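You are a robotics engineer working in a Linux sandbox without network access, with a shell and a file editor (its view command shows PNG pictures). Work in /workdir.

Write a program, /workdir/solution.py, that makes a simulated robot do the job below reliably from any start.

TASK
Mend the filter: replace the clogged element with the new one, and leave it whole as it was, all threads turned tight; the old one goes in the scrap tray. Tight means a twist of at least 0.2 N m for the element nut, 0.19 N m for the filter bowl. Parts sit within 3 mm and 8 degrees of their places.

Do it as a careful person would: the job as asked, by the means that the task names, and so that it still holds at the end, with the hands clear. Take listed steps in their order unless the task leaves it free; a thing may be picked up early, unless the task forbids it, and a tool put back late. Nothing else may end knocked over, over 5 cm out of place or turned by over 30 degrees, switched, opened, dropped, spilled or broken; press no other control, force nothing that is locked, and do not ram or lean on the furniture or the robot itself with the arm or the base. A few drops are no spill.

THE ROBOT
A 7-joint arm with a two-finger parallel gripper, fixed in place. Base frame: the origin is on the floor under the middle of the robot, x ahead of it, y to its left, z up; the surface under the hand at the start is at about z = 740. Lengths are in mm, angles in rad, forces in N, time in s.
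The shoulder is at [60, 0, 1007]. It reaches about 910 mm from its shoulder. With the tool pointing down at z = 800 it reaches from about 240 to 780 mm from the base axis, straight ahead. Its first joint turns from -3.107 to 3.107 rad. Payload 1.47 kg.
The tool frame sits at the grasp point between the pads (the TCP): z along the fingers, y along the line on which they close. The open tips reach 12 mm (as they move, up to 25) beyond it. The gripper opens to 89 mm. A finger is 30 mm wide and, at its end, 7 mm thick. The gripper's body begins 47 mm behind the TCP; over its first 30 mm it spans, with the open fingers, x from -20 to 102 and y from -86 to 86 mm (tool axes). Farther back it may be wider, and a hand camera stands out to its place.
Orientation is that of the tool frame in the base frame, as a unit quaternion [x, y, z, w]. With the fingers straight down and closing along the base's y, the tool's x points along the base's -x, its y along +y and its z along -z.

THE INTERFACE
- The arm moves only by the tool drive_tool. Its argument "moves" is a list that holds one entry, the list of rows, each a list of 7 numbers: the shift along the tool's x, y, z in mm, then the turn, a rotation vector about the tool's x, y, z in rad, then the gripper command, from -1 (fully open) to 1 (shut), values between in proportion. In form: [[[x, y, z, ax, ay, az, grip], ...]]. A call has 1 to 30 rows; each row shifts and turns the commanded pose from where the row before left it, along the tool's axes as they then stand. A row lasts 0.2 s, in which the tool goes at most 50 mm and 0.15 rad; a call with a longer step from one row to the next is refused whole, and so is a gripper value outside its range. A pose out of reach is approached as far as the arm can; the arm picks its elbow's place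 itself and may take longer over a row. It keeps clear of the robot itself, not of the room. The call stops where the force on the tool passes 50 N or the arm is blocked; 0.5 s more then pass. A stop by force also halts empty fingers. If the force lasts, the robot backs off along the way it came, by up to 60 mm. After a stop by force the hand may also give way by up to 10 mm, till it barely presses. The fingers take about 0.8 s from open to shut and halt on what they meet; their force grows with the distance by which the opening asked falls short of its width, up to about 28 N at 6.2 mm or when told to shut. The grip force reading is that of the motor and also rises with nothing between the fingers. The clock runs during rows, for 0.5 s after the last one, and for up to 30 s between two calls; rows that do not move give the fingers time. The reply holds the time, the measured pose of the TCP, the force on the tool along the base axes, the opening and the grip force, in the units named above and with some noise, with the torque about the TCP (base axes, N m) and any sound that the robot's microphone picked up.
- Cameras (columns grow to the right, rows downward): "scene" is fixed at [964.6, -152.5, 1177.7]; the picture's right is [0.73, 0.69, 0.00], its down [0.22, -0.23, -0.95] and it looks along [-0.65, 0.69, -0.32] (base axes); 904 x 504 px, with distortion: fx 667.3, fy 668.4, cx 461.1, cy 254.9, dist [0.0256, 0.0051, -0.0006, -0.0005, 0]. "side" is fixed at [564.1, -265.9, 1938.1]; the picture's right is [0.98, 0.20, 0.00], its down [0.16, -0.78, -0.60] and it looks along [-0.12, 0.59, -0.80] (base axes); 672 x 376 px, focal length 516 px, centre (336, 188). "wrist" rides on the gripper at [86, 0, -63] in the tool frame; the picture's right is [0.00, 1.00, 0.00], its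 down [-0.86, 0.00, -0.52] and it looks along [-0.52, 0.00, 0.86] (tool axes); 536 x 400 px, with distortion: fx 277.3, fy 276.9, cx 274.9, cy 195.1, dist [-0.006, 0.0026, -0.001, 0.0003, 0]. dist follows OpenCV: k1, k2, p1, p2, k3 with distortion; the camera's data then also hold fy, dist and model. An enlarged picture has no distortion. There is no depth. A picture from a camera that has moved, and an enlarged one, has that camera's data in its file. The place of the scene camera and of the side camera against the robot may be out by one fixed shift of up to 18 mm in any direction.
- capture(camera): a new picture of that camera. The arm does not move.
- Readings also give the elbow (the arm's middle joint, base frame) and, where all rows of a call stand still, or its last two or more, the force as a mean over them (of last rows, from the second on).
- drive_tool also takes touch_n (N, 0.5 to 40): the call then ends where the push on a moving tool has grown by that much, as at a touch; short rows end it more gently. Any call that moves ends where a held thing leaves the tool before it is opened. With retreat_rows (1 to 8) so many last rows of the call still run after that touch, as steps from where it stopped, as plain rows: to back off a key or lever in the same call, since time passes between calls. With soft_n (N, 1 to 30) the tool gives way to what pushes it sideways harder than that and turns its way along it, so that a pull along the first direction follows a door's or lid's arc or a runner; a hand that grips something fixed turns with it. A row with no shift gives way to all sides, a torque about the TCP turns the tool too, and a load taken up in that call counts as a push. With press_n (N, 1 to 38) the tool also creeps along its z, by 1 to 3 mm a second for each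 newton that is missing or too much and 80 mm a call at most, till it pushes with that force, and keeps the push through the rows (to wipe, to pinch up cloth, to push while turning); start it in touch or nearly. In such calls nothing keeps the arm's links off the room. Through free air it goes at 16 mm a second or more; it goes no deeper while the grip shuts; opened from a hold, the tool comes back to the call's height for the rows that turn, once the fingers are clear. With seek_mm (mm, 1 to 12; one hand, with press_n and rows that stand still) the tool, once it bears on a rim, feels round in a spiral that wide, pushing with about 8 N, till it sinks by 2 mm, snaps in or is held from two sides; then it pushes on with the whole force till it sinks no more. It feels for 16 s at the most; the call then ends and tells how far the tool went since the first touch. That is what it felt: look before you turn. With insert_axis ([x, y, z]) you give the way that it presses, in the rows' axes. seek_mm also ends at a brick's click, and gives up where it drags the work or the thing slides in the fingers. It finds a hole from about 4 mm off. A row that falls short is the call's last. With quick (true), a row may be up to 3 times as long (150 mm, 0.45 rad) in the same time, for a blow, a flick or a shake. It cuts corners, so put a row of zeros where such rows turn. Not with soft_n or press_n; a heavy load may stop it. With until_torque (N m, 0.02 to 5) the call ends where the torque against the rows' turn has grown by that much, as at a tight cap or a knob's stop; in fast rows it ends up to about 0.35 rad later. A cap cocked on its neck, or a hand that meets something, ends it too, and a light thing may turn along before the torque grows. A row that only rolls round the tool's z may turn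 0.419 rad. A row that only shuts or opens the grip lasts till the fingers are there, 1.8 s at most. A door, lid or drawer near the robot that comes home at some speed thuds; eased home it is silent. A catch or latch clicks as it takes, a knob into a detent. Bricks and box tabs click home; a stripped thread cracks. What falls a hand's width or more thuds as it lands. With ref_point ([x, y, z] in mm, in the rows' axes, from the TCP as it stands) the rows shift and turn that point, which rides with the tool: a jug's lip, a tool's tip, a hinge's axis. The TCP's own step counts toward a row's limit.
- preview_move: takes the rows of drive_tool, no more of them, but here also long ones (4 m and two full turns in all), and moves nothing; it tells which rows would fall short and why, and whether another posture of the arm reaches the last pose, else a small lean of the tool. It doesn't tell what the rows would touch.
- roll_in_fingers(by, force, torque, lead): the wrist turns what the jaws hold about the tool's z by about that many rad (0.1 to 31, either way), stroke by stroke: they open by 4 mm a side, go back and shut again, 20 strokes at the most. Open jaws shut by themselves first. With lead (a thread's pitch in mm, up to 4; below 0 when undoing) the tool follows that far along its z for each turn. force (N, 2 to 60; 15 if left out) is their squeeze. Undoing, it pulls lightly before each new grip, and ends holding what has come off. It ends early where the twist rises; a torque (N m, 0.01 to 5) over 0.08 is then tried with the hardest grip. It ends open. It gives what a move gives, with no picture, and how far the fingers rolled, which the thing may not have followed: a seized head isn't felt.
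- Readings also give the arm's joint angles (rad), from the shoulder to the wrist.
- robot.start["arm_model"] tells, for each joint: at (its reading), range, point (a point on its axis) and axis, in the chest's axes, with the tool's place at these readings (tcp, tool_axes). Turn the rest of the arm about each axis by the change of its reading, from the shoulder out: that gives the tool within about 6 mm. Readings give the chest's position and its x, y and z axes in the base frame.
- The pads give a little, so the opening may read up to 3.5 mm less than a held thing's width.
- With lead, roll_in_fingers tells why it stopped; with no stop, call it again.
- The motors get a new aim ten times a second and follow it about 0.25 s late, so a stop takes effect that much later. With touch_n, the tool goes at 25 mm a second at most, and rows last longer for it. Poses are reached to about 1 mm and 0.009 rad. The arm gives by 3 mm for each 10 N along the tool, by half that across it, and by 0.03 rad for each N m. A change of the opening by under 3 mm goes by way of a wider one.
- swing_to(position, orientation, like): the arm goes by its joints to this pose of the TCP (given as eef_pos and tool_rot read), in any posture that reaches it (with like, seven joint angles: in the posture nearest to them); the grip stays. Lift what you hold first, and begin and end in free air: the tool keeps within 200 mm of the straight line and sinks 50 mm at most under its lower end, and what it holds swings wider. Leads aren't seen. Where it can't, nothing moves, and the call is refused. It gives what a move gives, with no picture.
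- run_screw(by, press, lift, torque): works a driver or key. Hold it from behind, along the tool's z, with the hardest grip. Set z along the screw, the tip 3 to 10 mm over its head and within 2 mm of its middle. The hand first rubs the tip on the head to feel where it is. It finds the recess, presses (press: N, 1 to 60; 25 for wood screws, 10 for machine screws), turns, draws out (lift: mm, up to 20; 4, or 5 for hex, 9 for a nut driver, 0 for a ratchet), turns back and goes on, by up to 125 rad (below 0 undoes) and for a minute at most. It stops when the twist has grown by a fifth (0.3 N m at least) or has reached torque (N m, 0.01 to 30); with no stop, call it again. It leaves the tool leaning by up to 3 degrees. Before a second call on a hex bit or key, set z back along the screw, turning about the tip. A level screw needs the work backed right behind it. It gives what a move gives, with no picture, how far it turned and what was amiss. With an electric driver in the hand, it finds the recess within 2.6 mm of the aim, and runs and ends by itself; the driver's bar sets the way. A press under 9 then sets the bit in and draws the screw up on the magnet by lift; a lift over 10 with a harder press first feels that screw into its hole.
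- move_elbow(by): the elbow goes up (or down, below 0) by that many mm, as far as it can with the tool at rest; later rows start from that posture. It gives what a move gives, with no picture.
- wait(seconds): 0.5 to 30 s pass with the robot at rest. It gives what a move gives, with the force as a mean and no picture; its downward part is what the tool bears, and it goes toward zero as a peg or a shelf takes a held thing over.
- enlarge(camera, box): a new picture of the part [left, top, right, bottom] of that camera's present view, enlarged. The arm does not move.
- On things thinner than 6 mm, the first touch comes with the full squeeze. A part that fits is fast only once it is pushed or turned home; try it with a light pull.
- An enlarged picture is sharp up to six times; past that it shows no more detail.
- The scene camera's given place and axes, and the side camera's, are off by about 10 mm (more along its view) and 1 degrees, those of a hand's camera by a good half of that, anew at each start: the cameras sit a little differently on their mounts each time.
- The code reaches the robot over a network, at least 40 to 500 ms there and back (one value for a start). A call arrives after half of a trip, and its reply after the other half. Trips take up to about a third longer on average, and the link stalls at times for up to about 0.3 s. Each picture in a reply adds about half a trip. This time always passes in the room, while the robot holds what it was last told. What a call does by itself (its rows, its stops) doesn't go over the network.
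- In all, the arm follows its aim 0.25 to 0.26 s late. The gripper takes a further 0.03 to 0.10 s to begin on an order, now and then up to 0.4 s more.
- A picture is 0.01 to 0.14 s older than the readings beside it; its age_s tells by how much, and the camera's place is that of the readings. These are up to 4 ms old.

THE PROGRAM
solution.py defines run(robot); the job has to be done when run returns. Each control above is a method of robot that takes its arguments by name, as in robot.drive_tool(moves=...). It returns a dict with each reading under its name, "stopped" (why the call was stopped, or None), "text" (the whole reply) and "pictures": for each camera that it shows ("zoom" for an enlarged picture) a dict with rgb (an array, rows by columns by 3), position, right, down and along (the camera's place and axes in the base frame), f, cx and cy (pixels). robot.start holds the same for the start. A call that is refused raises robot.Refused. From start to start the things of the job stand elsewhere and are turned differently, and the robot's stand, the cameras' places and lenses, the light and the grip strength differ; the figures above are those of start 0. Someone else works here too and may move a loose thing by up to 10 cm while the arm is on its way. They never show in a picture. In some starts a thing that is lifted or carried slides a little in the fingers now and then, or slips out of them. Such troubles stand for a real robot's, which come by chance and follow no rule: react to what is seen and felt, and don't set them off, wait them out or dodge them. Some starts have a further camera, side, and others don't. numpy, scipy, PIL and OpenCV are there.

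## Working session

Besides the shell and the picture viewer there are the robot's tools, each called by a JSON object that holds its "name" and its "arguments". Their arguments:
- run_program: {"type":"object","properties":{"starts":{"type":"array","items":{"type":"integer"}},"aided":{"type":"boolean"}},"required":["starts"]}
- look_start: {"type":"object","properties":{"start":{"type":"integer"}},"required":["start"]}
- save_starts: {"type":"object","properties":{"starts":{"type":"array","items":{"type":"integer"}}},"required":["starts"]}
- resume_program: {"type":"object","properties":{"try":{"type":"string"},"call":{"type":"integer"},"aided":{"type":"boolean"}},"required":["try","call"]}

Start 0 reads:
time_s: 0.0
eef_pos: [276.4, 327.1, 1039.2]
tool_rot: [0.0, 1.0, 0.0, 0.0]
contact_force: [0.3, 0.6, 1.4]
moment: [-0.02, -0.04, 0.01]
opening: 88.6
grasp_force: 0.1
joint angles: [0.995, -0.293, -0.007, 2.135, -0.002, 1.3, -2.154]
elbow: [41.9, -30.9, 1303.5]
chest position: [0.0, -0.1, 1007.0]
chest axes: [[1.0, -0.0002, 0.0], [0.0002, 1.0, 0.0], [0.0, 0.0, 1.0]]
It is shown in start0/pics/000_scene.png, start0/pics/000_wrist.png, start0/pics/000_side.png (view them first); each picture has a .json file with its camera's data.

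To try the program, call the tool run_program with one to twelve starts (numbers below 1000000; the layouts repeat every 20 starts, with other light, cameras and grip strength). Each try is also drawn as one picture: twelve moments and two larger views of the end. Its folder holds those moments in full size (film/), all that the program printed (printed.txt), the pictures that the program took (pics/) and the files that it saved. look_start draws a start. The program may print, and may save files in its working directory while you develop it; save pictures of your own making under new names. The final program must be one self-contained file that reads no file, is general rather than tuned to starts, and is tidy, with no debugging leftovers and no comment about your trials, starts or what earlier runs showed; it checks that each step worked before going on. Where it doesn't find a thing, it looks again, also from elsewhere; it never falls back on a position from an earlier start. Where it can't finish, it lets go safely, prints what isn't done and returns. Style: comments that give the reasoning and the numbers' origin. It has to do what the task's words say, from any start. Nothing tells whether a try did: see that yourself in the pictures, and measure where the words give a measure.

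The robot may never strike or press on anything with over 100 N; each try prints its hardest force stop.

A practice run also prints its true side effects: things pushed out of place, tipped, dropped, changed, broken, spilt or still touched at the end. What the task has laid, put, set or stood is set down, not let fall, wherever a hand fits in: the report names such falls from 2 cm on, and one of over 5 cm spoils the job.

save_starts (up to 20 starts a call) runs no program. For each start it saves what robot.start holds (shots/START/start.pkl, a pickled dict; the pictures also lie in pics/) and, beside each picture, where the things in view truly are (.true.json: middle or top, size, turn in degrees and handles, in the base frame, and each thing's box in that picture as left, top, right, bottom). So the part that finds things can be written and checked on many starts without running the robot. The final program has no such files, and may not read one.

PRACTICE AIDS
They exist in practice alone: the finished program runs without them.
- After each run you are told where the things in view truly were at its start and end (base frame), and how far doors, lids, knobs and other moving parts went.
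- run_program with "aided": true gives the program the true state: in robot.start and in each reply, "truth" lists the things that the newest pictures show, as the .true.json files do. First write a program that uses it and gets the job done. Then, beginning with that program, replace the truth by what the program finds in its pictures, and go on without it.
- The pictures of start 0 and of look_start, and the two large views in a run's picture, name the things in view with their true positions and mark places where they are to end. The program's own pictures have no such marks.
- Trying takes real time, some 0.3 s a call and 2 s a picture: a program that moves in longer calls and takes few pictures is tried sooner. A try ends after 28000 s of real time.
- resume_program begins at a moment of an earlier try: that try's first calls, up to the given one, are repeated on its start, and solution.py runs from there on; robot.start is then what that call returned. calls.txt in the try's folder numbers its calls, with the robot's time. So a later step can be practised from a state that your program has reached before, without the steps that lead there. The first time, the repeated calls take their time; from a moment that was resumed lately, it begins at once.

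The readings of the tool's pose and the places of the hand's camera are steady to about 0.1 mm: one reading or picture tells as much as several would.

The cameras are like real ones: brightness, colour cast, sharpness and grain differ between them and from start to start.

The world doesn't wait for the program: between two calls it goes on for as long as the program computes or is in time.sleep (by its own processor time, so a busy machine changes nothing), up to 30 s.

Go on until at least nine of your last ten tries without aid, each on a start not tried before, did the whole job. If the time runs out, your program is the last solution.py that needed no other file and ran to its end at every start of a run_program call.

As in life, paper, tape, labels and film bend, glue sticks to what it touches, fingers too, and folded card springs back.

```bash
cd /workdir; ls -laR . | head -50; for f in start0/pics/*.json; do echo $f; cat $f; echo; done; nproc; free -g; python3 -c "import cv2, scipy, numpy; print(cv2.__version__, scipy.__version__, numpy.__version__)"; python3 --version; pip list 2>/dev/null
```

```text
.:
total 16
drwxr-xr-x  4 agent agent 4096 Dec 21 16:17 .
drwxr-xr-x 22 root  root  4096 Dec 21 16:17 ..
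drwxr-xr-x  2 agent agent 4096 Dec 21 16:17 pics
drwxr-xr-x  3 agent agent 4096 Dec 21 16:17 start0

./pics:
total 8
drwxr-xr-x 2 agent agent 4096 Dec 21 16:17 .
drwxr-xr-x 4 agent agent 4096 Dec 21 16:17 ..

./start0:
total 12
drwxr-xr-x 3 agent agent 4096 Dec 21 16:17 .
drwxr-xr-x 4 agent agent 4096 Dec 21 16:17 ..
drwxr-xr-x 2 agent agent 4096 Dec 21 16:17 pics

./start0/pics:
total 1092
drwxr-xr-x 2 agent agent   4096 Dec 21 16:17 .
drwxr-xr-x 3 agent agent   4096 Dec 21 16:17 ..
-rw-r--r-- 1 agent agent    273 Jan  1  1970 000_scene.json
-rw-r--r-- 1 agent agent 526147 Jan  1  1970 000_scene.png
-rw-r--r-- 1 agent agent    196 Jan  1  1970 000_side.json
-rw-r--r-- 1 agent agent 308042 Jan  1  1970 000_side.png
-rw-r--r-- 1 agent agent    271 Jan  1  1970 000_wrist.json
-rw-r--r-- 1 agent agent 257316 Jan  1  1970 000_wrist.png
start0/pics/000_scene.json
{"position": [964.6, -152.5, 1177.7], "right": [0.7258, 0.6879, 0.0], "down": [0.217, -0.2289, -0.949], "along": [-0.6528, 0.6888, -0.3154], "f": 667.3, "cx": 461.1, "cy": 254.9, "fy": 668.4, "dist": [0.0256, 0.0051, -0.0006, -0.0005, 0], "model": "radial", "age_s": 0.043}
start0/pics/000_side.json
{"position": [564.1, -265.9, 1938.1], "right": [0.9788, 0.2049, 0.0], "down": [0.1641, -0.7839, -0.5988], "along": [-0.1227, 0.5861, -0.8009], "f": 516.5, "cx": 336.0, "cy": 188.0, "age_s": 0.032}
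start0/pics/000_wrist.json
{"position": [190.9, 327.3, 1102.0], "right": [0.0007, 1.0, 0.0001], "down": [0.8556, -0.0006, 0.5176], "along": [0.5176, -0.0003, -0.8556], "f": 277.3, "cx": 274.9, "cy": 195.1, "fy": 276.9, "dist": [-0.006, 0.0026, -0.001, 0.0003, 0], "model": "radial", "age_s": 0.038}
2
               total        used        free      shared  buff/cache   available
Mem:               3           0           3           0           0           3
Swap:              0           0           0
4.12.0 1.16.1 2.3.5
Python 3.13.15
```

View /workdir/start0/pics/000_scene.png

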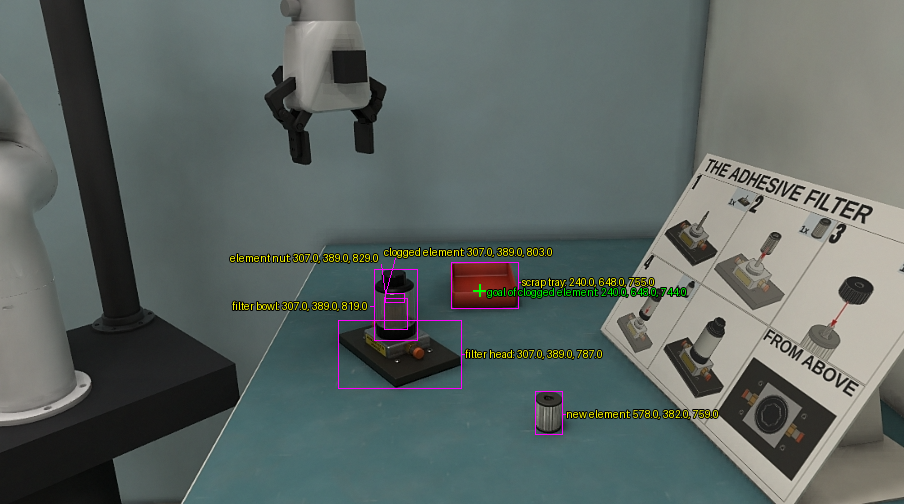

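View /workdir/start0/pics/000_wrist.png

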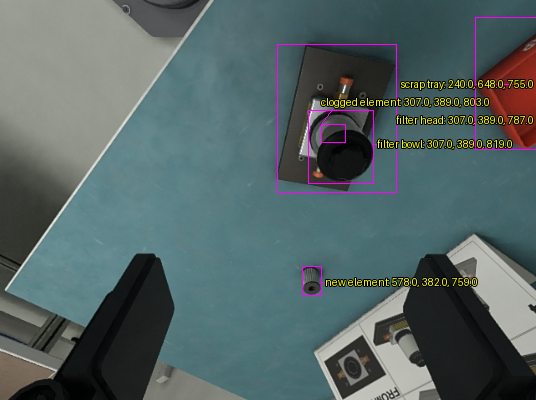

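View /workdir/start0/pics/000_side.png

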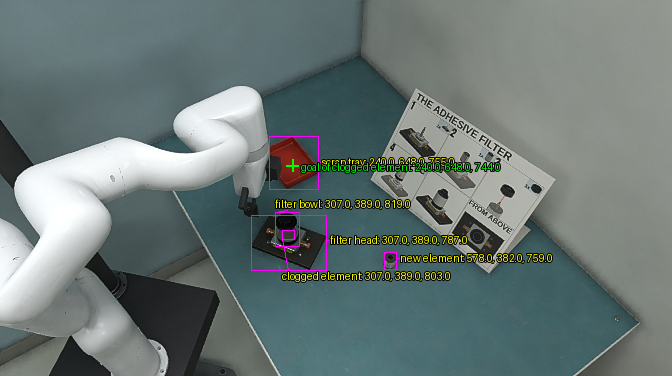

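{"name": "save_starts", "arguments": {"starts": [0,1,2,3,4,5,6,7,8,9,10,11,12,13,14,15,16,17,18,19]}}

```text
shots/0: start.pkl, pics/000_scene.true.json, pics/000_wrist.true.json, pics/000_side.true.json
shots/1: start.pkl, pics/000_scene.true.json, pics/000_wrist.true.json, pics/000_side.true.json
shots/2: start.pkl, pics/000_scene.true.json, pics/000_wrist.true.json, pics/000_side.true.json
shots/3: start.pkl, pics/000_scene.true.json, pics/000_wrist.true.json, pics/000_side.true.json
shots/4: start.pkl, pics/000_scene.true.json, pics/000_wrist.true.json, pics/000_side.true.json
shots/5: start.pkl, pics/000_scene.true.json, pics/000_wrist.true.json, pics/000_side.true.json
shots/6: start.pkl, pics/000_scene.true.json, pics/000_wrist.true.json, pics/000_side.true.json
shots/7: start.pkl, pics/000_scene.true.json, pics/000_wrist.true.json, pics/000_side.true.json
shots/8: start.pkl, pics/000_scene.true.json, pics/000_wrist.true.json, pics/000_side.true.json
shots/9: start.pkl, pics/000_scene.true.json, pics/000_wrist.true.json, pics/000_side.true.json
shots/10: start.pkl, pics/000_scene.true.json, pics/000_wrist.true.json, pics/000_side.true.json
shots/11: start.pkl, pics/000_scene.true.json, pics/000_wrist.true.json, pics/000_side.true.json
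shots/12: start.pkl, pics/000_scene.true.json, pics/000_wrist.true.json, pics/000_side.true.json
shots/13: start.pkl, pics/000_scene.true.json, pics/000_wrist.true.json, pics/000_side.true.json
shots/14: start.pkl, pics/000_scene.true.json, pics/000_wrist.true.json, pics/000_side.true.json
shots/15: start.pkl, pics/000_scene.true.json, pics/000_wrist.true.json, pics/000_side.true.json
shots/16: start.pkl, pics/000_scene.true.json, pics/000_wrist.true.json, pics/000_side.true.json
shots/17: start.pkl, pics/000_scene.true.json, pics/000_wrist.true.json, pics/000_side.true.json
shots/18: start.pkl, pics/000_scene.true.json, pics/000_wrist.true.json, pics/000_side.true.json
shots/19: start.pkl, pics/000_scene.true.json, pics/000_wrist.true.json, pics/000_side.true.json
```

```bash
cd /workdir; ls shots/0 shots/0/pics; cat shots/0/pics/000_scene.true.json; echo; python3 -c "
import pickle
d=pickle.load(open('shots/0/start.pkl','rb'))
for k,v in d.items():
    if k=='pictures':
        for c,p in v.items(): print(c,{a:(b.shape if hasattr(b,'shape') else b) for a,b in p.items()})
    else: print(k,repr(v))
"
```

```text
shots/0:
pics
start.pkl

shots/0/pics:
000_scene.json
000_scene.png
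000_scene.true.json
000_side.json
000_side.png
000_side.true.json
000_wrist.json
000_wrist.png
000_wrist.true.json
{"time_s": 0.0, "things": [{"name": "filter head", "centre": [307.0, 389.0, 787.0], "size": [170.0, 104.0, 94.0], "yaw": -11.0, "tilt": 0, "foot_top_z": [740.0, 834.0], "box": [338, 320, 461, 388]}, {"name": "new element", "centre": [578.0, 382.0, 759.0], "size": [30.0, 30.0, 38.0], "yaw": 43.0, "tilt": 0, "foot_top_z": [740.0, 778.0], "box": [535, 391, 562, 434]}, {"name": "element nut", "centre": [307.0, 389.0, 829.0], "size": [27.0, 26.0, 15.0], "yaw": -11.0, "tilt": 0, "foot_top_z": [822.0, 837.0], "box": [385, 293, 404, 302]}, {"name": "filter bowl", "centre": [307.0, 389.0, 819.0], "size": [58.0, 57.0, 90.0], "yaw": -11.0, "tilt": 0, "foot_top_z": [774.0, 864.0], "box": [374, 269, 417, 340]}, {"name": "clogged element", "centre": [307.0, 389.0, 803.0], "size": [30.0, 30.0, 38.0], "yaw": -11.0, "tilt": 0, "foot_top_z": [784.0, 822.0], "box": [384, 298, 407, 329]}, {"name": "scrap tray", "top": [240.0, 648.0, 744.0], "size": [132.0, 92.0], "yaw": -45.0}, {"name": "scrap tray", "centre": [240.0, 648.0, 755.0], "size": [150.0, 110.0, 30.0], "yaw": -45.0, "tilt": 0, "foot_top_z": [740.0, 770.0], "box": [451, 262, 518, 308]}]}
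stopped None
text 'time_s: 0.0\neef_pos: [276.4, 327.1, 1039.2]\ntool_rot: [0.0, 1.0, 0.0, 0.0]\ncontact_force: [0.3, 0.6, 1.4]\nmoment: [-0.02, -0.04, 0.01]\nopening: 88.6\ngrasp_force: 0.1\njoint angles: [0.995, -0.293, -0.007, 2.135, -0.002, 1.3, -2.154]\nelbow: [41.9, -30.9, 1303.5]\nchest position: [0.0, -0.1, 1007.0]\nchest axes: [[1.0, -0.0002, 0.0], [0.0002, 1.0, 0.0], [0.0, 0.0, 1.0]]'
time_s 0.0
eef_pos [276.4, 327.1, 1039.2]
tool_rot [0.0, 1.0, 0.0, 0.0]
contact_force [0.3, 0.6, 1.4]
moment [-0.02, -0.04, 0.01]
opening 88.6
grasp_force 0.1
joint angles [0.995, -0.293, -0.007, 2.135, -0.002, 1.3, -2.154]
elbow [41.9, -30.9, 1303.5]
chest position [0.0, -0.1, 1007.0]
chest axes [[1.0, -0.0002, 0.0], [0.0002, 1.0, 0.0], [0.0, 0.0, 1.0]]
scene {'position': (3,), 'right': (3,), 'down': (3,), 'along': (3,), 'f': 667.3, 'cx': 461.1, 'cy': 254.9, 'fy': 668.4, 'dist': (5,), 'model': 'radial', 'age_s': 0.043, 'rgb': (504, 904, 3)}
wrist {'position': (3,), 'right': (3,), 'down': (3,), 'along': (3,), 'f': 277.3, 'cx': 274.9, 'cy': 195.1, 'fy': 276.9, 'dist': (5,), 'model': 'radial', 'age_s': 0.038, 'rgb': (400, 536, 3)}
side {'position': (3,), 'right': (3,), 'down': (3,), 'along': (3,), 'f': 516.5, 'cx': 336.0, 'cy': 188.0, 'age_s': 0.032, 'rgb': (376, 672, 3)}
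arm_model {'at': [0.99536, -0.29391, -0.00768, 2.13489, -0.00175, 1.30079, -2.15321], 'range': [[-3.05433, 3.05433], [-2.02458, 2.05949], [-3.05433, 3.05433], [-0.05236, 3.15905], [-3.05433, 3.05433], [-1.65806, 3.10669], [-3.05433, 3.05433]], 'point': [[60.0, 0.0, 0.0], [60.0, 0.0, 0.0], [13.8, -71.2, 280.4], [41.5, -29.3, 295.6], [234.5, 263.6, 279.0], [234.5, 263.6, 279.0], [276.3, 327.1, 182.0]], 'axis': [[0.0, 0.0, 1.0], [-0.8389, 0.5442, 0.0], [-0.1577, -0.2431, 0.9571], [-0.8349, 0.5504, 0.0022], [0.5299, 0.805, -0.2668], [-0.8352, 0.55, 0.0006], [-0.0005, 0.0003, -1.0]], 'slides': [False, False, False, False, False, False, False], 'tcp': [276.2, 327.1, 32.2], 'tool_axes': [[-1.0, -0.0001, 0.0005], [-0.0001, 1.0, 0.0003], [-0.0005, 0.0003, -1.0]]}
```

```bash
cd /workdir; mkdir -p dev; cat > dev/tab.py <<'E'
import pickle,json,glob,numpy as np
for s in range(20):
    d=pickle.load(open(f'shots/{s}/start.pkl','rb'))
    print('==',s,d['eef_pos'],d['tool_rot'],d['joint angles'],d['chest position'],[ (k,d[k]['rgb'].shape,d[k]['position'].round().tolist(),d[k]['f']) for k in ('scene','side','wrist') if k in d])
    seen={}
    for c in ('scene','side','wrist'):
        try: t=json.load(open(f'shots/{s}/pics/000_{c}.true.json'))
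        except: continue
        for th in t['things']:
            if 'centre' in th: seen.setdefault(th['name'],[th,[]])[1].append(c)
    for n,(th,c) in seen.items(): print('   ',n,th['centre'],th['size'],th['yaw'],th['foot_top_z'],c)
E
python3 dev/tab.py
python3 - <<'E'
import pickle,cv2,numpy as np
for cam in ('scene','wrist','side'):
  ims=[]
  for s in range(20):
    d=pickle.load(open(f'/workdir/shots/{s}/start.pkl','rb'))
    im=d[cam]['rgb'] if cam in d else np.zeros((300,400,3),np.uint8)
    im=cv2.resize(im,(480,int(480*(0.75 if cam=='wrist' else 0.56))),interpolation=cv2.INTER_AREA)
    cv2.putText(im,str(s),(5,25),0,0.9,(255,255,0),2)
    ims.append(im)
  g=np.vstack([np.hstack(ims[i:i+4]) for i in range(0,20,4)])
  cv2.imwrite(f'/workdir/dev/all_{cam}.png',g[...,::-1])
E
```

```text
== 0 [276.4, 327.1, 1039.2] [0.0, 1.0, 0.0, 0.0] [0.995, -0.293, -0.007, 2.135, -0.002, 1.3, -2.154] [0.0, -0.1, 1007.0] []
    filter head [307.0, 389.0, 787.0] [170.0, 104.0, 94.0] -11.0 [740.0, 834.0] ['scene', 'side', 'wrist']
    new element [578.0, 382.0, 759.0] [30.0, 30.0, 38.0] 43.0 [740.0, 778.0] ['scene', 'side', 'wrist']
    element nut [307.0, 389.0, 829.0] [27.0, 26.0, 15.0] -11.0 [822.0, 837.0] ['scene', 'side', 'wrist']
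    filter bowl [307.0, 389.0, 819.0] [58.0, 57.0, 90.0] -11.0 [774.0, 864.0] ['scene', 'side', 'wrist']
    clogged element [307.0, 389.0, 803.0] [30.0, 30.0, 38.0] -11.0 [784.0, 822.0] ['scene', 'side', 'wrist']
    scrap tray [240.0, 648.0, 755.0] [150.0, 110.0, 30.0] -45.0 [740.0, 770.0] ['scene', 'side', 'wrist']
== 1 [472.0, 15.9, 1102.5] [0.0, 1.0, 0.0, 0.0] [1.433, -0.576, -1.021, 1.855, -0.483, 1.609, -2.669] [0.0, -0.2, 1007.0] []
    filter head [396.0, 366.0, 787.0] [170.0, 104.0, 94.0] -92.0 [740.0, 834.0] ['scene', 'side', 'wrist']
    new element [634.0, 355.0, 759.0] [30.0, 30.0, 38.0] 16.0 [740.0, 778.0] ['scene', 'side', 'wrist']
    element nut [396.0, 366.0, 829.0] [27.0, 26.0, 15.0] -92.0 [822.0, 837.0] ['scene', 'side', 'wrist']
    filter bowl [396.0, 366.0, 819.0] [58.0, 57.0, 90.0] -92.0 [774.0, 864.0] ['scene', 'side', 'wrist']
    clogged element [396.0, 366.0, 803.0] [30.0, 30.0, 38.0] -92.0 [784.0, 822.0] ['scene', 'side', 'wrist']
== 2 [-77.4, 401.5, 1088.6] [0.0, 1.0, 0.0, 0.0] [1.888, -0.182, 0.012, 1.888, 0.002, 1.435, -1.243] [-0.0, -0.1, 1007.0] []
    filter head [363.0, 590.0, 787.0] [170.0, 104.0, 94.0] 3.0 [740.0, 834.0] ['scene', 'side', 'wrist']
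    new element [480.0, 498.0, 759.0] [30.0, 30.0, 38.0] -20.0 [740.0, 778.0] ['scene', 'side', 'wrist']
    element nut [363.0, 590.0, 829.0] [27.0, 26.0, 15.0] 3.0 [822.0, 837.0] ['scene', 'side', 'wrist']
    filter bowl [363.0, 590.0, 819.0] [58.0, 57.0, 90.0] 3.0 [774.0, 864.0] ['scene', 'side', 'wrist']
    clogged element [363.0, 590.0, 803.0] [30.0, 30.0, 38.0] 3.0 [784.0, 822.0] ['scene', 'side', 'wrist']
== 3 [389.4, 43.1, 1111.8] [0.0, 1.0, 0.0, 0.0] [1.363, -0.805, -0.747, 2.04, -0.518, 1.73, -2.44] [-0.1, 0.1, 1007.0] []
    filter head [466.0, 45.0, 787.0] [170.0, 104.0, 94.0] -71.0 [740.0, 834.0] ['scene', 'side', 'wrist']
    new element [519.0, -120.0, 759.0] [30.0, 30.0, 38.0] -152.0 [740.0, 778.0] ['scene', 'side', 'wrist']
    element nut [466.0, 45.0, 829.0] [27.0, 26.0, 15.0] -71.0 [822.0, 837.0] ['scene', 'side', 'wrist']
    filter bowl [466.0, 45.0, 819.0] [58.0, 57.0, 90.0] -71.0 [774.0, 864.0] ['scene', 'side', 'wrist']
    clogged element [466.0, 45.0, 803.0] [30.0, 30.0, 38.0] -71.0 [784.0, 822.0] ['scene', 'side', 'wrist']
== 4 [368.0, 321.2, 1136.1] [0.0, 1.0, 0.0, 0.0] [0.796, -0.087, 0.01, 1.651, 0.0, 1.576, -2.335] [0.1, -0.0, 1007.0] []
    filter head [418.0, -68.0, 787.0] [170.0, 104.0, 94.0] -83.0 [740.0, 834.0] ['scene', 'side', 'wrist']
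    new element [623.0, -270.0, 759.0] [30.0, 30.0, 38.0] -105.0 [740.0, 778.0] ['scene', 'side', 'wrist']
    element nut [418.0, -68.0, 829.0] [27.0, 26.0, 15.0] -83.0 [822.0, 837.0] ['scene', 'side', 'wrist']
    filter bowl [418.0, -68.0, 819.0] [58.0, 57.0, 90.0] -83.0 [774.0, 864.0] ['scene', 'side', 'wrist']
    clogged element [418.0, -68.0, 803.0] [30.0, 30.0, 38.0] -83.0 [784.0, 822.0] ['scene', 'side', 'wrist']
    scrap tray [578.0, 239.0, 755.0] [150.0, 110.0, 30.0] -90.0 [740.0, 770.0] ['scene', 'side', 'wrist']
== 5 [399.5, 354.3, 1081.2] [0.0, 1.0, 0.0, 0.0] [0.796, 0.042, 0.01, 1.663, 0.0, 1.435, -2.334] [0.1, -0.2, 1007.0] []
    filter head [366.0, 501.0, 787.0] [170.0, 104.0, 94.0] -34.0 [740.0, 834.0] ['scene', 'side', 'wrist']
    new element [463.0, 359.0, 759.0] [30.0, 30.0, 38.0] -176.0 [740.0, 778.0] ['scene', 'side', 'wrist']
    element nut [366.0, 501.0, 829.0] [27.0, 26.0, 15.0] -34.0 [822.0, 837.0] ['scene', 'side', 'wrist']
    filter bowl [366.0, 501.0, 819.0] [58.0, 57.0, 90.0] -34.0 [774.0, 864.0] ['scene', 'side', 'wrist']
    clogged element [366.0, 501.0, 803.0] [30.0, 30.0, 38.0] -34.0 [784.0, 822.0] ['scene', 'side', 'wrist']
== 6 [321.0, 246.1, 1146.1] [0.0, 1.0, -0.001, 0.0] [0.815, -0.367, -0.044, 1.89, -0.017, 1.618, -2.368] [0.0, 0.0, 1007.0] []
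    filter head [567.0, -2.0, 787.0] [170.0, 104.0, 94.0] -90.0 [740.0, 834.0] ['scene', 'side', 'wrist']
    new element [375.0, 191.0, 759.0] [30.0, 30.0, 38.0] 46.0 [740.0, 778.0] ['scene', 'side', 'wrist']
    element nut [567.0, -2.0, 829.0] [27.0, 26.0, 15.0] -90.0 [822.0, 837.0] ['scene', 'side', 'wrist']
    filter bowl [567.0, -2.0, 819.0] [58.0, 57.0, 90.0] -90.0 [774.0, 864.0] ['scene', 'side', 'wrist']
    clogged element [567.0, -2.0, 803.0] [30.0, 30.0, 38.0] -90.0 [784.0, 822.0] ['scene', 'side', 'wrist']
== 7 [246.5, 318.8, 1053.9] [0.0, 1.0, 0.0, 0.0] [1.042, -0.372, 0.0, 2.161, 0.0, 1.353, -2.1] [0.1, -0.1, 1007.0] []
    filter head [330.0, 429.0, 787.0] [170.0, 104.0, 94.0] -36.0 [740.0, 834.0] ['scene', 'side', 'wrist']
    new element [533.0, 486.0, 759.0] [30.0, 30.0, 38.0] 97.0 [740.0, 778.0] ['scene', 'side', 'wrist']
    element nut [330.0, 429.0, 829.0] [27.0, 26.0, 15.0] -36.0 [822.0, 837.0] ['scene', 'side', 'wrist']
    filter bowl [330.0, 429.0, 819.0] [58.0, 57.0, 90.0] -36.0 [774.0, 864.0] ['scene', 'side', 'wrist']
    clogged element [330.0, 429.0, 803.0] [30.0, 30.0, 38.0] -36.0 [784.0, 822.0] ['scene', 'side', 'wrist']
== 8 [365.2, 328.5, 1131.9] [0.0, 1.0, 0.0, 0.0] [0.801, -0.079, 0.021, 1.655, 0.002, 1.566, -2.32] [-0.0, -0.1, 1006.8] []
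    filter head [602.0, -203.0, 787.0] [170.0, 104.0, 94.0] -86.0 [740.0, 834.0] ['scene', 'side', 'wrist']
    new element [520.0, -54.0, 759.0] [30.0, 30.0, 38.0] 162.0 [740.0, 778.0] ['scene', 'side', 'wrist']
    element nut [602.0, -203.0, 829.0] [27.0, 26.0, 15.0] -86.0 [822.0, 837.0] ['scene', 'side', 'wrist']
    filter bowl [602.0, -203.0, 819.0] [58.0, 57.0, 90.0] -86.0 [774.0, 864.0] ['scene', 'side', 'wrist']
    clogged element [602.0, -203.0, 803.0] [30.0, 30.0, 38.0] -86.0 [784.0, 822.0] ['scene', 'side', 'wrist']
    scrap tray [528.0, 339.0, 755.0] [150.0, 110.0, 30.0] -90.0 [740.0, 770.0] ['scene', 'side', 'wrist']
== 9 [427.4, 85.4, 1103.0] [0.0, 1.0, 0.0, 0.0] [1.475, -0.641, -0.866, 1.958, -0.473, 1.627, -2.45] [0.1, -0.0, 1006.9] []
    filter head [421.0, 322.0, 787.0] [170.0, 104.0, 94.0] -1.0 [740.0, 834.0] ['scene', 'side', 'wrist']
    new element [517.0, 206.0, 759.0] [30.0, 30.0, 38.0] -79.0 [740.0, 778.0] ['scene', 'side', 'wrist']
    element nut [421.0, 322.0, 829.0] [27.0, 26.0, 15.0] -1.0 [822.0, 837.0] ['scene', 'side', 'wrist']
    filter bowl [421.0, 322.0, 819.0] [58.0, 57.0, 90.0] -1.0 [774.0, 864.0] ['scene', 'side', 'wrist']
    clogged element [421.0, 322.0, 803.0] [30.0, 30.0, 38.0] -1.0 [784.0, 822.0] ['scene', 'side', 'wrist']
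== 10 [409.6, 60.2, 1112.3] [0.0, 1.0, 0.0, 0.0] [1.447, -0.747, -0.812, 1.984, -0.52, 1.705, -2.429] [0.1, -0.1, 1007.1] []
    filter head [490.0, 518.0, 787.0] [170.0, 104.0, 94.0] 0.0 [740.0, 834.0] ['scene', 'side', 'wrist']
    new element [643.0, 334.0, 759.0] [30.0, 30.0, 38.0] -60.0 [740.0, 778.0] ['scene', 'side', 'wrist']
    element nut [490.0, 518.0, 829.0] [27.0, 26.0, 15.0] 0.0 [822.0, 837.0] ['scene', 'side', 'wrist']
    filter bowl [490.0, 518.0, 819.0] [58.0, 57.0, 90.0] 0.0 [774.0, 864.0] ['scene', 'side', 'wrist']
    clogged element [490.0, 518.0, 803.0] [30.0, 30.0, 38.0] 0.0 [784.0, 822.0] ['scene', 'side', 'wrist']
== 11 [128.6, 429.2, 1077.5] [0.0, 1.0, 0.0, 0.0] [1.403, -0.15, 0.009, 1.888, 0.002, 1.405, -1.73] [-0.0, 0.1, 1007.2] []
    filter head [525.0, 388.0, 787.0] [170.0, 104.0, 94.0] -24.0 [740.0, 834.0] ['scene', 'side', 'wrist']
    new element [597.0, 250.0, 759.0] [30.0, 30.0, 38.0] 154.0 [740.0, 778.0] ['scene', 'side', 'wrist']
    element nut [525.0, 388.0, 829.0] [27.0, 26.0, 15.0] -24.0 [822.0, 837.0] ['scene', 'side', 'wrist']
    filter bowl [525.0, 388.0, 819.0] [58.0, 57.0, 90.0] -24.0 [774.0, 864.0] ['scene', 'side', 'wrist']
    clogged element [525.0, 388.0, 803.0] [30.0, 30.0, 38.0] -24.0 [784.0, 822.0] ['scene', 'side', 'wrist']
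    scrap tray [311.0, 578.0, 755.0] [150.0, 110.0, 30.0] -45.0 [740.0, 770.0] ['scene', 'side', 'wrist']
== 12 [249.7, 268.9, 1049.2] [0.0, 1.0, 0.0, 0.0] [0.953, -0.513, 0.002, 2.283, 0.002, 1.372, -2.187] [0.0, 0.0, 1007.1] []
    filter head [421.0, 418.0, 787.0] [170.0, 104.0, 94.0] -81.0 [740.0, 834.0] ['scene', 'side', 'wrist']
    new element [561.0, 214.0, 759.0] [30.0, 30.0, 38.0] 92.0 [740.0, 778.0] ['scene', 'side', 'wrist']
    element nut [421.0, 418.0, 829.0] [27.0, 26.0, 15.0] -81.0 [822.0, 837.0] ['scene', 'side', 'wrist']
    filter bowl [421.0, 418.0, 819.0] [58.0, 57.0, 90.0] -81.0 [774.0, 864.0] ['scene', 'side', 'wrist']
    clogged element [421.0, 418.0, 803.0] [30.0, 30.0, 38.0] -81.0 [784.0, 822.0] ['scene', 'side', 'wrist']
== 13 [20.9, 363.0, 1145.7] [0.0, 1.0, 0.0, 0.0] [1.672, -0.344, 0.005, 1.873, 0.002, 1.613, -1.464] [0.1, 0.0, 1007.1] []
    filter head [425.0, 290.0, 787.0] [170.0, 104.0, 94.0] -54.0 [740.0, 834.0] ['scene', 'side', 'wrist']
    new element [511.0, 458.0, 759.0] [30.0, 30.0, 38.0] 66.0 [740.0, 778.0] ['scene', 'side', 'wrist']
    element nut [425.0, 290.0, 829.0] [27.0, 26.0, 15.0] -54.0 [822.0, 837.0] ['scene', 'side', 'wrist']
    filter bowl [425.0, 290.0, 819.0] [58.0, 57.0, 90.0] -54.0 [774.0, 864.0] ['scene', 'side', 'wrist']
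    clogged element [425.0, 290.0, 803.0] [30.0, 30.0, 38.0] -54.0 [784.0, 822.0] ['scene', 'side', 'wrist']
== 14 [475.1, 244.2, 1106.1] [0.0, 1.0, 0.0, 0.0] [0.445, 0.021, 0.089, 1.618, -0.002, 1.503, -2.608] [0.1, -0.2, 1007.0] []
    filter head [414.0, 400.0, 787.0] [170.0, 104.0, 94.0] -126.0 [740.0, 834.0] ['scene', 'side', 'wrist']
    new element [564.0, 332.0, 759.0] [30.0, 30.0, 38.0] 11.0 [740.0, 778.0] ['scene', 'side', 'wrist']
    element nut [414.0, 400.0, 829.0] [27.0, 26.0, 15.0] -126.0 [822.0, 837.0] ['scene', 'side', 'wrist']
    filter bowl [414.0, 400.0, 819.0] [58.0, 57.0, 90.0] -126.0 [774.0, 864.0] ['scene', 'side', 'wrist']
    clogged element [414.0, 400.0, 803.0] [30.0, 30.0, 38.0] -126.0 [784.0, 822.0] ['scene', 'side', 'wrist']
    filter leaflet [665.0, 523.0, 873.0] [420.0, 193.0, 265.0] -44.0 [740.0, 1005.0] ['scene', 'side', 'wrist']
== 15 [380.3, 375.1, 1071.7] [0.0, 1.0, 0.0, 0.0] [0.853, 0.049, 0.01, 1.684, 0.0, 1.408, -2.278] [0.0, 0.0, 1007.0] []
    filter head [437.0, 40.0, 787.0] [170.0, 104.0, 94.0] -94.0 [740.0, 834.0] ['scene', 'side', 'wrist']
    new element [505.0, -136.0, 759.0] [30.0, 30.0, 38.0] 39.0 [740.0, 778.0] ['scene', 'side', 'wrist']
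    element nut [437.0, 40.0, 829.0] [27.0, 26.0, 15.0] -94.0 [822.0, 837.0] ['scene', 'side', 'wrist']
    filter bowl [437.0, 40.0, 819.0] [58.0, 57.0, 90.0] -94.0 [774.0, 864.0] ['scene', 'side', 'wrist']
    clogged element [437.0, 40.0, 803.0] [30.0, 30.0, 38.0] -94.0 [784.0, 822.0] ['scene', 'side', 'wrist']
    scrap tray [528.0, 389.0, 755.0] [150.0, 110.0, 30.0] -90.0 [740.0, 770.0] ['scene', 'side', 'wrist']
== 16 [345.3, 407.1, 1144.1] [0.0, 1.0, 0.0, 0.0] [0.764, 0.112, 0.216, 1.4, -0.024, 1.632, -2.164] [-0.0, -0.1, 1006.9] []
    filter head [423.0, 575.0, 787.0] [170.0, 104.0, 94.0] -17.0 [740.0, 834.0] ['scene', 'side', 'wrist']
    new element [531.0, 413.0, 759.0] [30.0, 30.0, 38.0] 114.0 [740.0, 778.0] ['scene', 'side', 'wrist']
    element nut [423.0, 575.0, 829.0] [27.0, 26.0, 15.0] -17.0 [822.0, 837.0] ['scene', 'side', 'wrist']
    filter bowl [423.0, 575.0, 819.0] [58.0, 57.0, 90.0] -17.0 [774.0, 864.0] ['scene', 'side', 'wrist']
    clogged element [423.0, 575.0, 803.0] [30.0, 30.0, 38.0] -17.0 [784.0, 822.0] ['scene', 'side', 'wrist']
== 17 [408.6, 343.7, 1050.2] [0.0, 1.0, 0.0, 0.0] [0.761, 0.035, 0.017, 1.763, 0.0, 1.346, -2.363] [0.1, 0.1, 1006.8] []
    filter head [581.0, 37.0, 787.0] [170.0, 104.0, 94.0] -80.0 [740.0, 834.0] ['scene', 'side', 'wrist']
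    new element [561.0, -143.0, 759.0] [30.0, 30.0, 38.0] 105.0 [740.0, 778.0] ['scene', 'side', 'wrist']
    element nut [581.0, 37.0, 829.0] [27.0, 26.0, 15.0] -80.0 [822.0, 837.0] ['scene', 'side', 'wrist']
    filter bowl [581.0, 37.0, 819.0] [58.0, 57.0, 90.0] -80.0 [774.0, 864.0] ['scene', 'side', 'wrist']
    clogged element [581.0, 37.0, 803.0] [30.0, 30.0, 38.0] -80.0 [784.0, 822.0] ['scene', 'side', 'wrist']
    scrap tray [578.0, 289.0, 755.0] [150.0, 110.0, 30.0] -90.0 [740.0, 770.0] ['scene', 'side', 'wrist']
== 18 [396.6, 238.2, 1112.4] [0.0, 1.0, 0.0, 0.0] [0.791, -0.215, -0.15, 1.85, -0.031, 1.504, -2.496] [-0.0, -0.0, 1007.0] []
    filter head [587.0, 137.0, 787.0] [170.0, 104.0, 94.0] -18.0 [740.0, 834.0] ['scene', 'side', 'wrist']
    new element [500.0, -86.0, 759.0] [30.0, 30.0, 38.0] 119.0 [740.0, 778.0] ['scene', 'side', 'wrist']
    element nut [587.0, 137.0, 829.0] [27.0, 26.0, 15.0] -18.0 [822.0, 837.0] ['scene', 'side', 'wrist']
    filter bowl [587.0, 137.0, 819.0] [58.0, 57.0, 90.0] -18.0 [774.0, 864.0] ['scene', 'side', 'wrist']
    clogged element [587.0, 137.0, 803.0] [30.0, 30.0, 38.0] -18.0 [784.0, 822.0] ['scene', 'side', 'wrist']
    scrap tray [578.0, 339.0, 755.0] [150.0, 110.0, 30.0] -90.0 [740.0, 770.0] ['scene', 'side', 'wrist']
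== 19 [365.4, 96.6, 1077.9] [0.0, 1.0, 0.0, 0.0] [1.306, -0.759, -0.661, 2.192, -0.436, 1.59, -2.36] [0.0, 0.1, 1006.9] []
    filter head [601.0, -72.0, 787.0] [170.0, 104.0, 94.0] -54.0 [740.0, 834.0] ['scene', 'side', 'wrist']
    new element [456.0, -96.0, 759.0] [30.0, 30.0, 38.0] 41.0 [740.0, 778.0] ['scene', 'side', 'wrist']
    element nut [601.0, -72.0, 829.0] [27.0, 26.0, 15.0] -54.0 [822.0, 837.0] ['scene', 'side', 'wrist']
    filter bowl [601.0, -72.0, 819.0] [58.0, 57.0, 90.0] -54.0 [774.0, 864.0] ['scene', 'side', 'wrist']
    clogged element [601.0, -72.0, 803.0] [30.0, 30.0, 38.0] -54.0 [784.0, 822.0] ['scene', 'side', 'wrist']
    scrap tray [578.0, 239.0, 755.0] [150.0, 110.0, 30.0] -90.0 [740.0, 770.0] ['scene', 'side', 'wrist']
```

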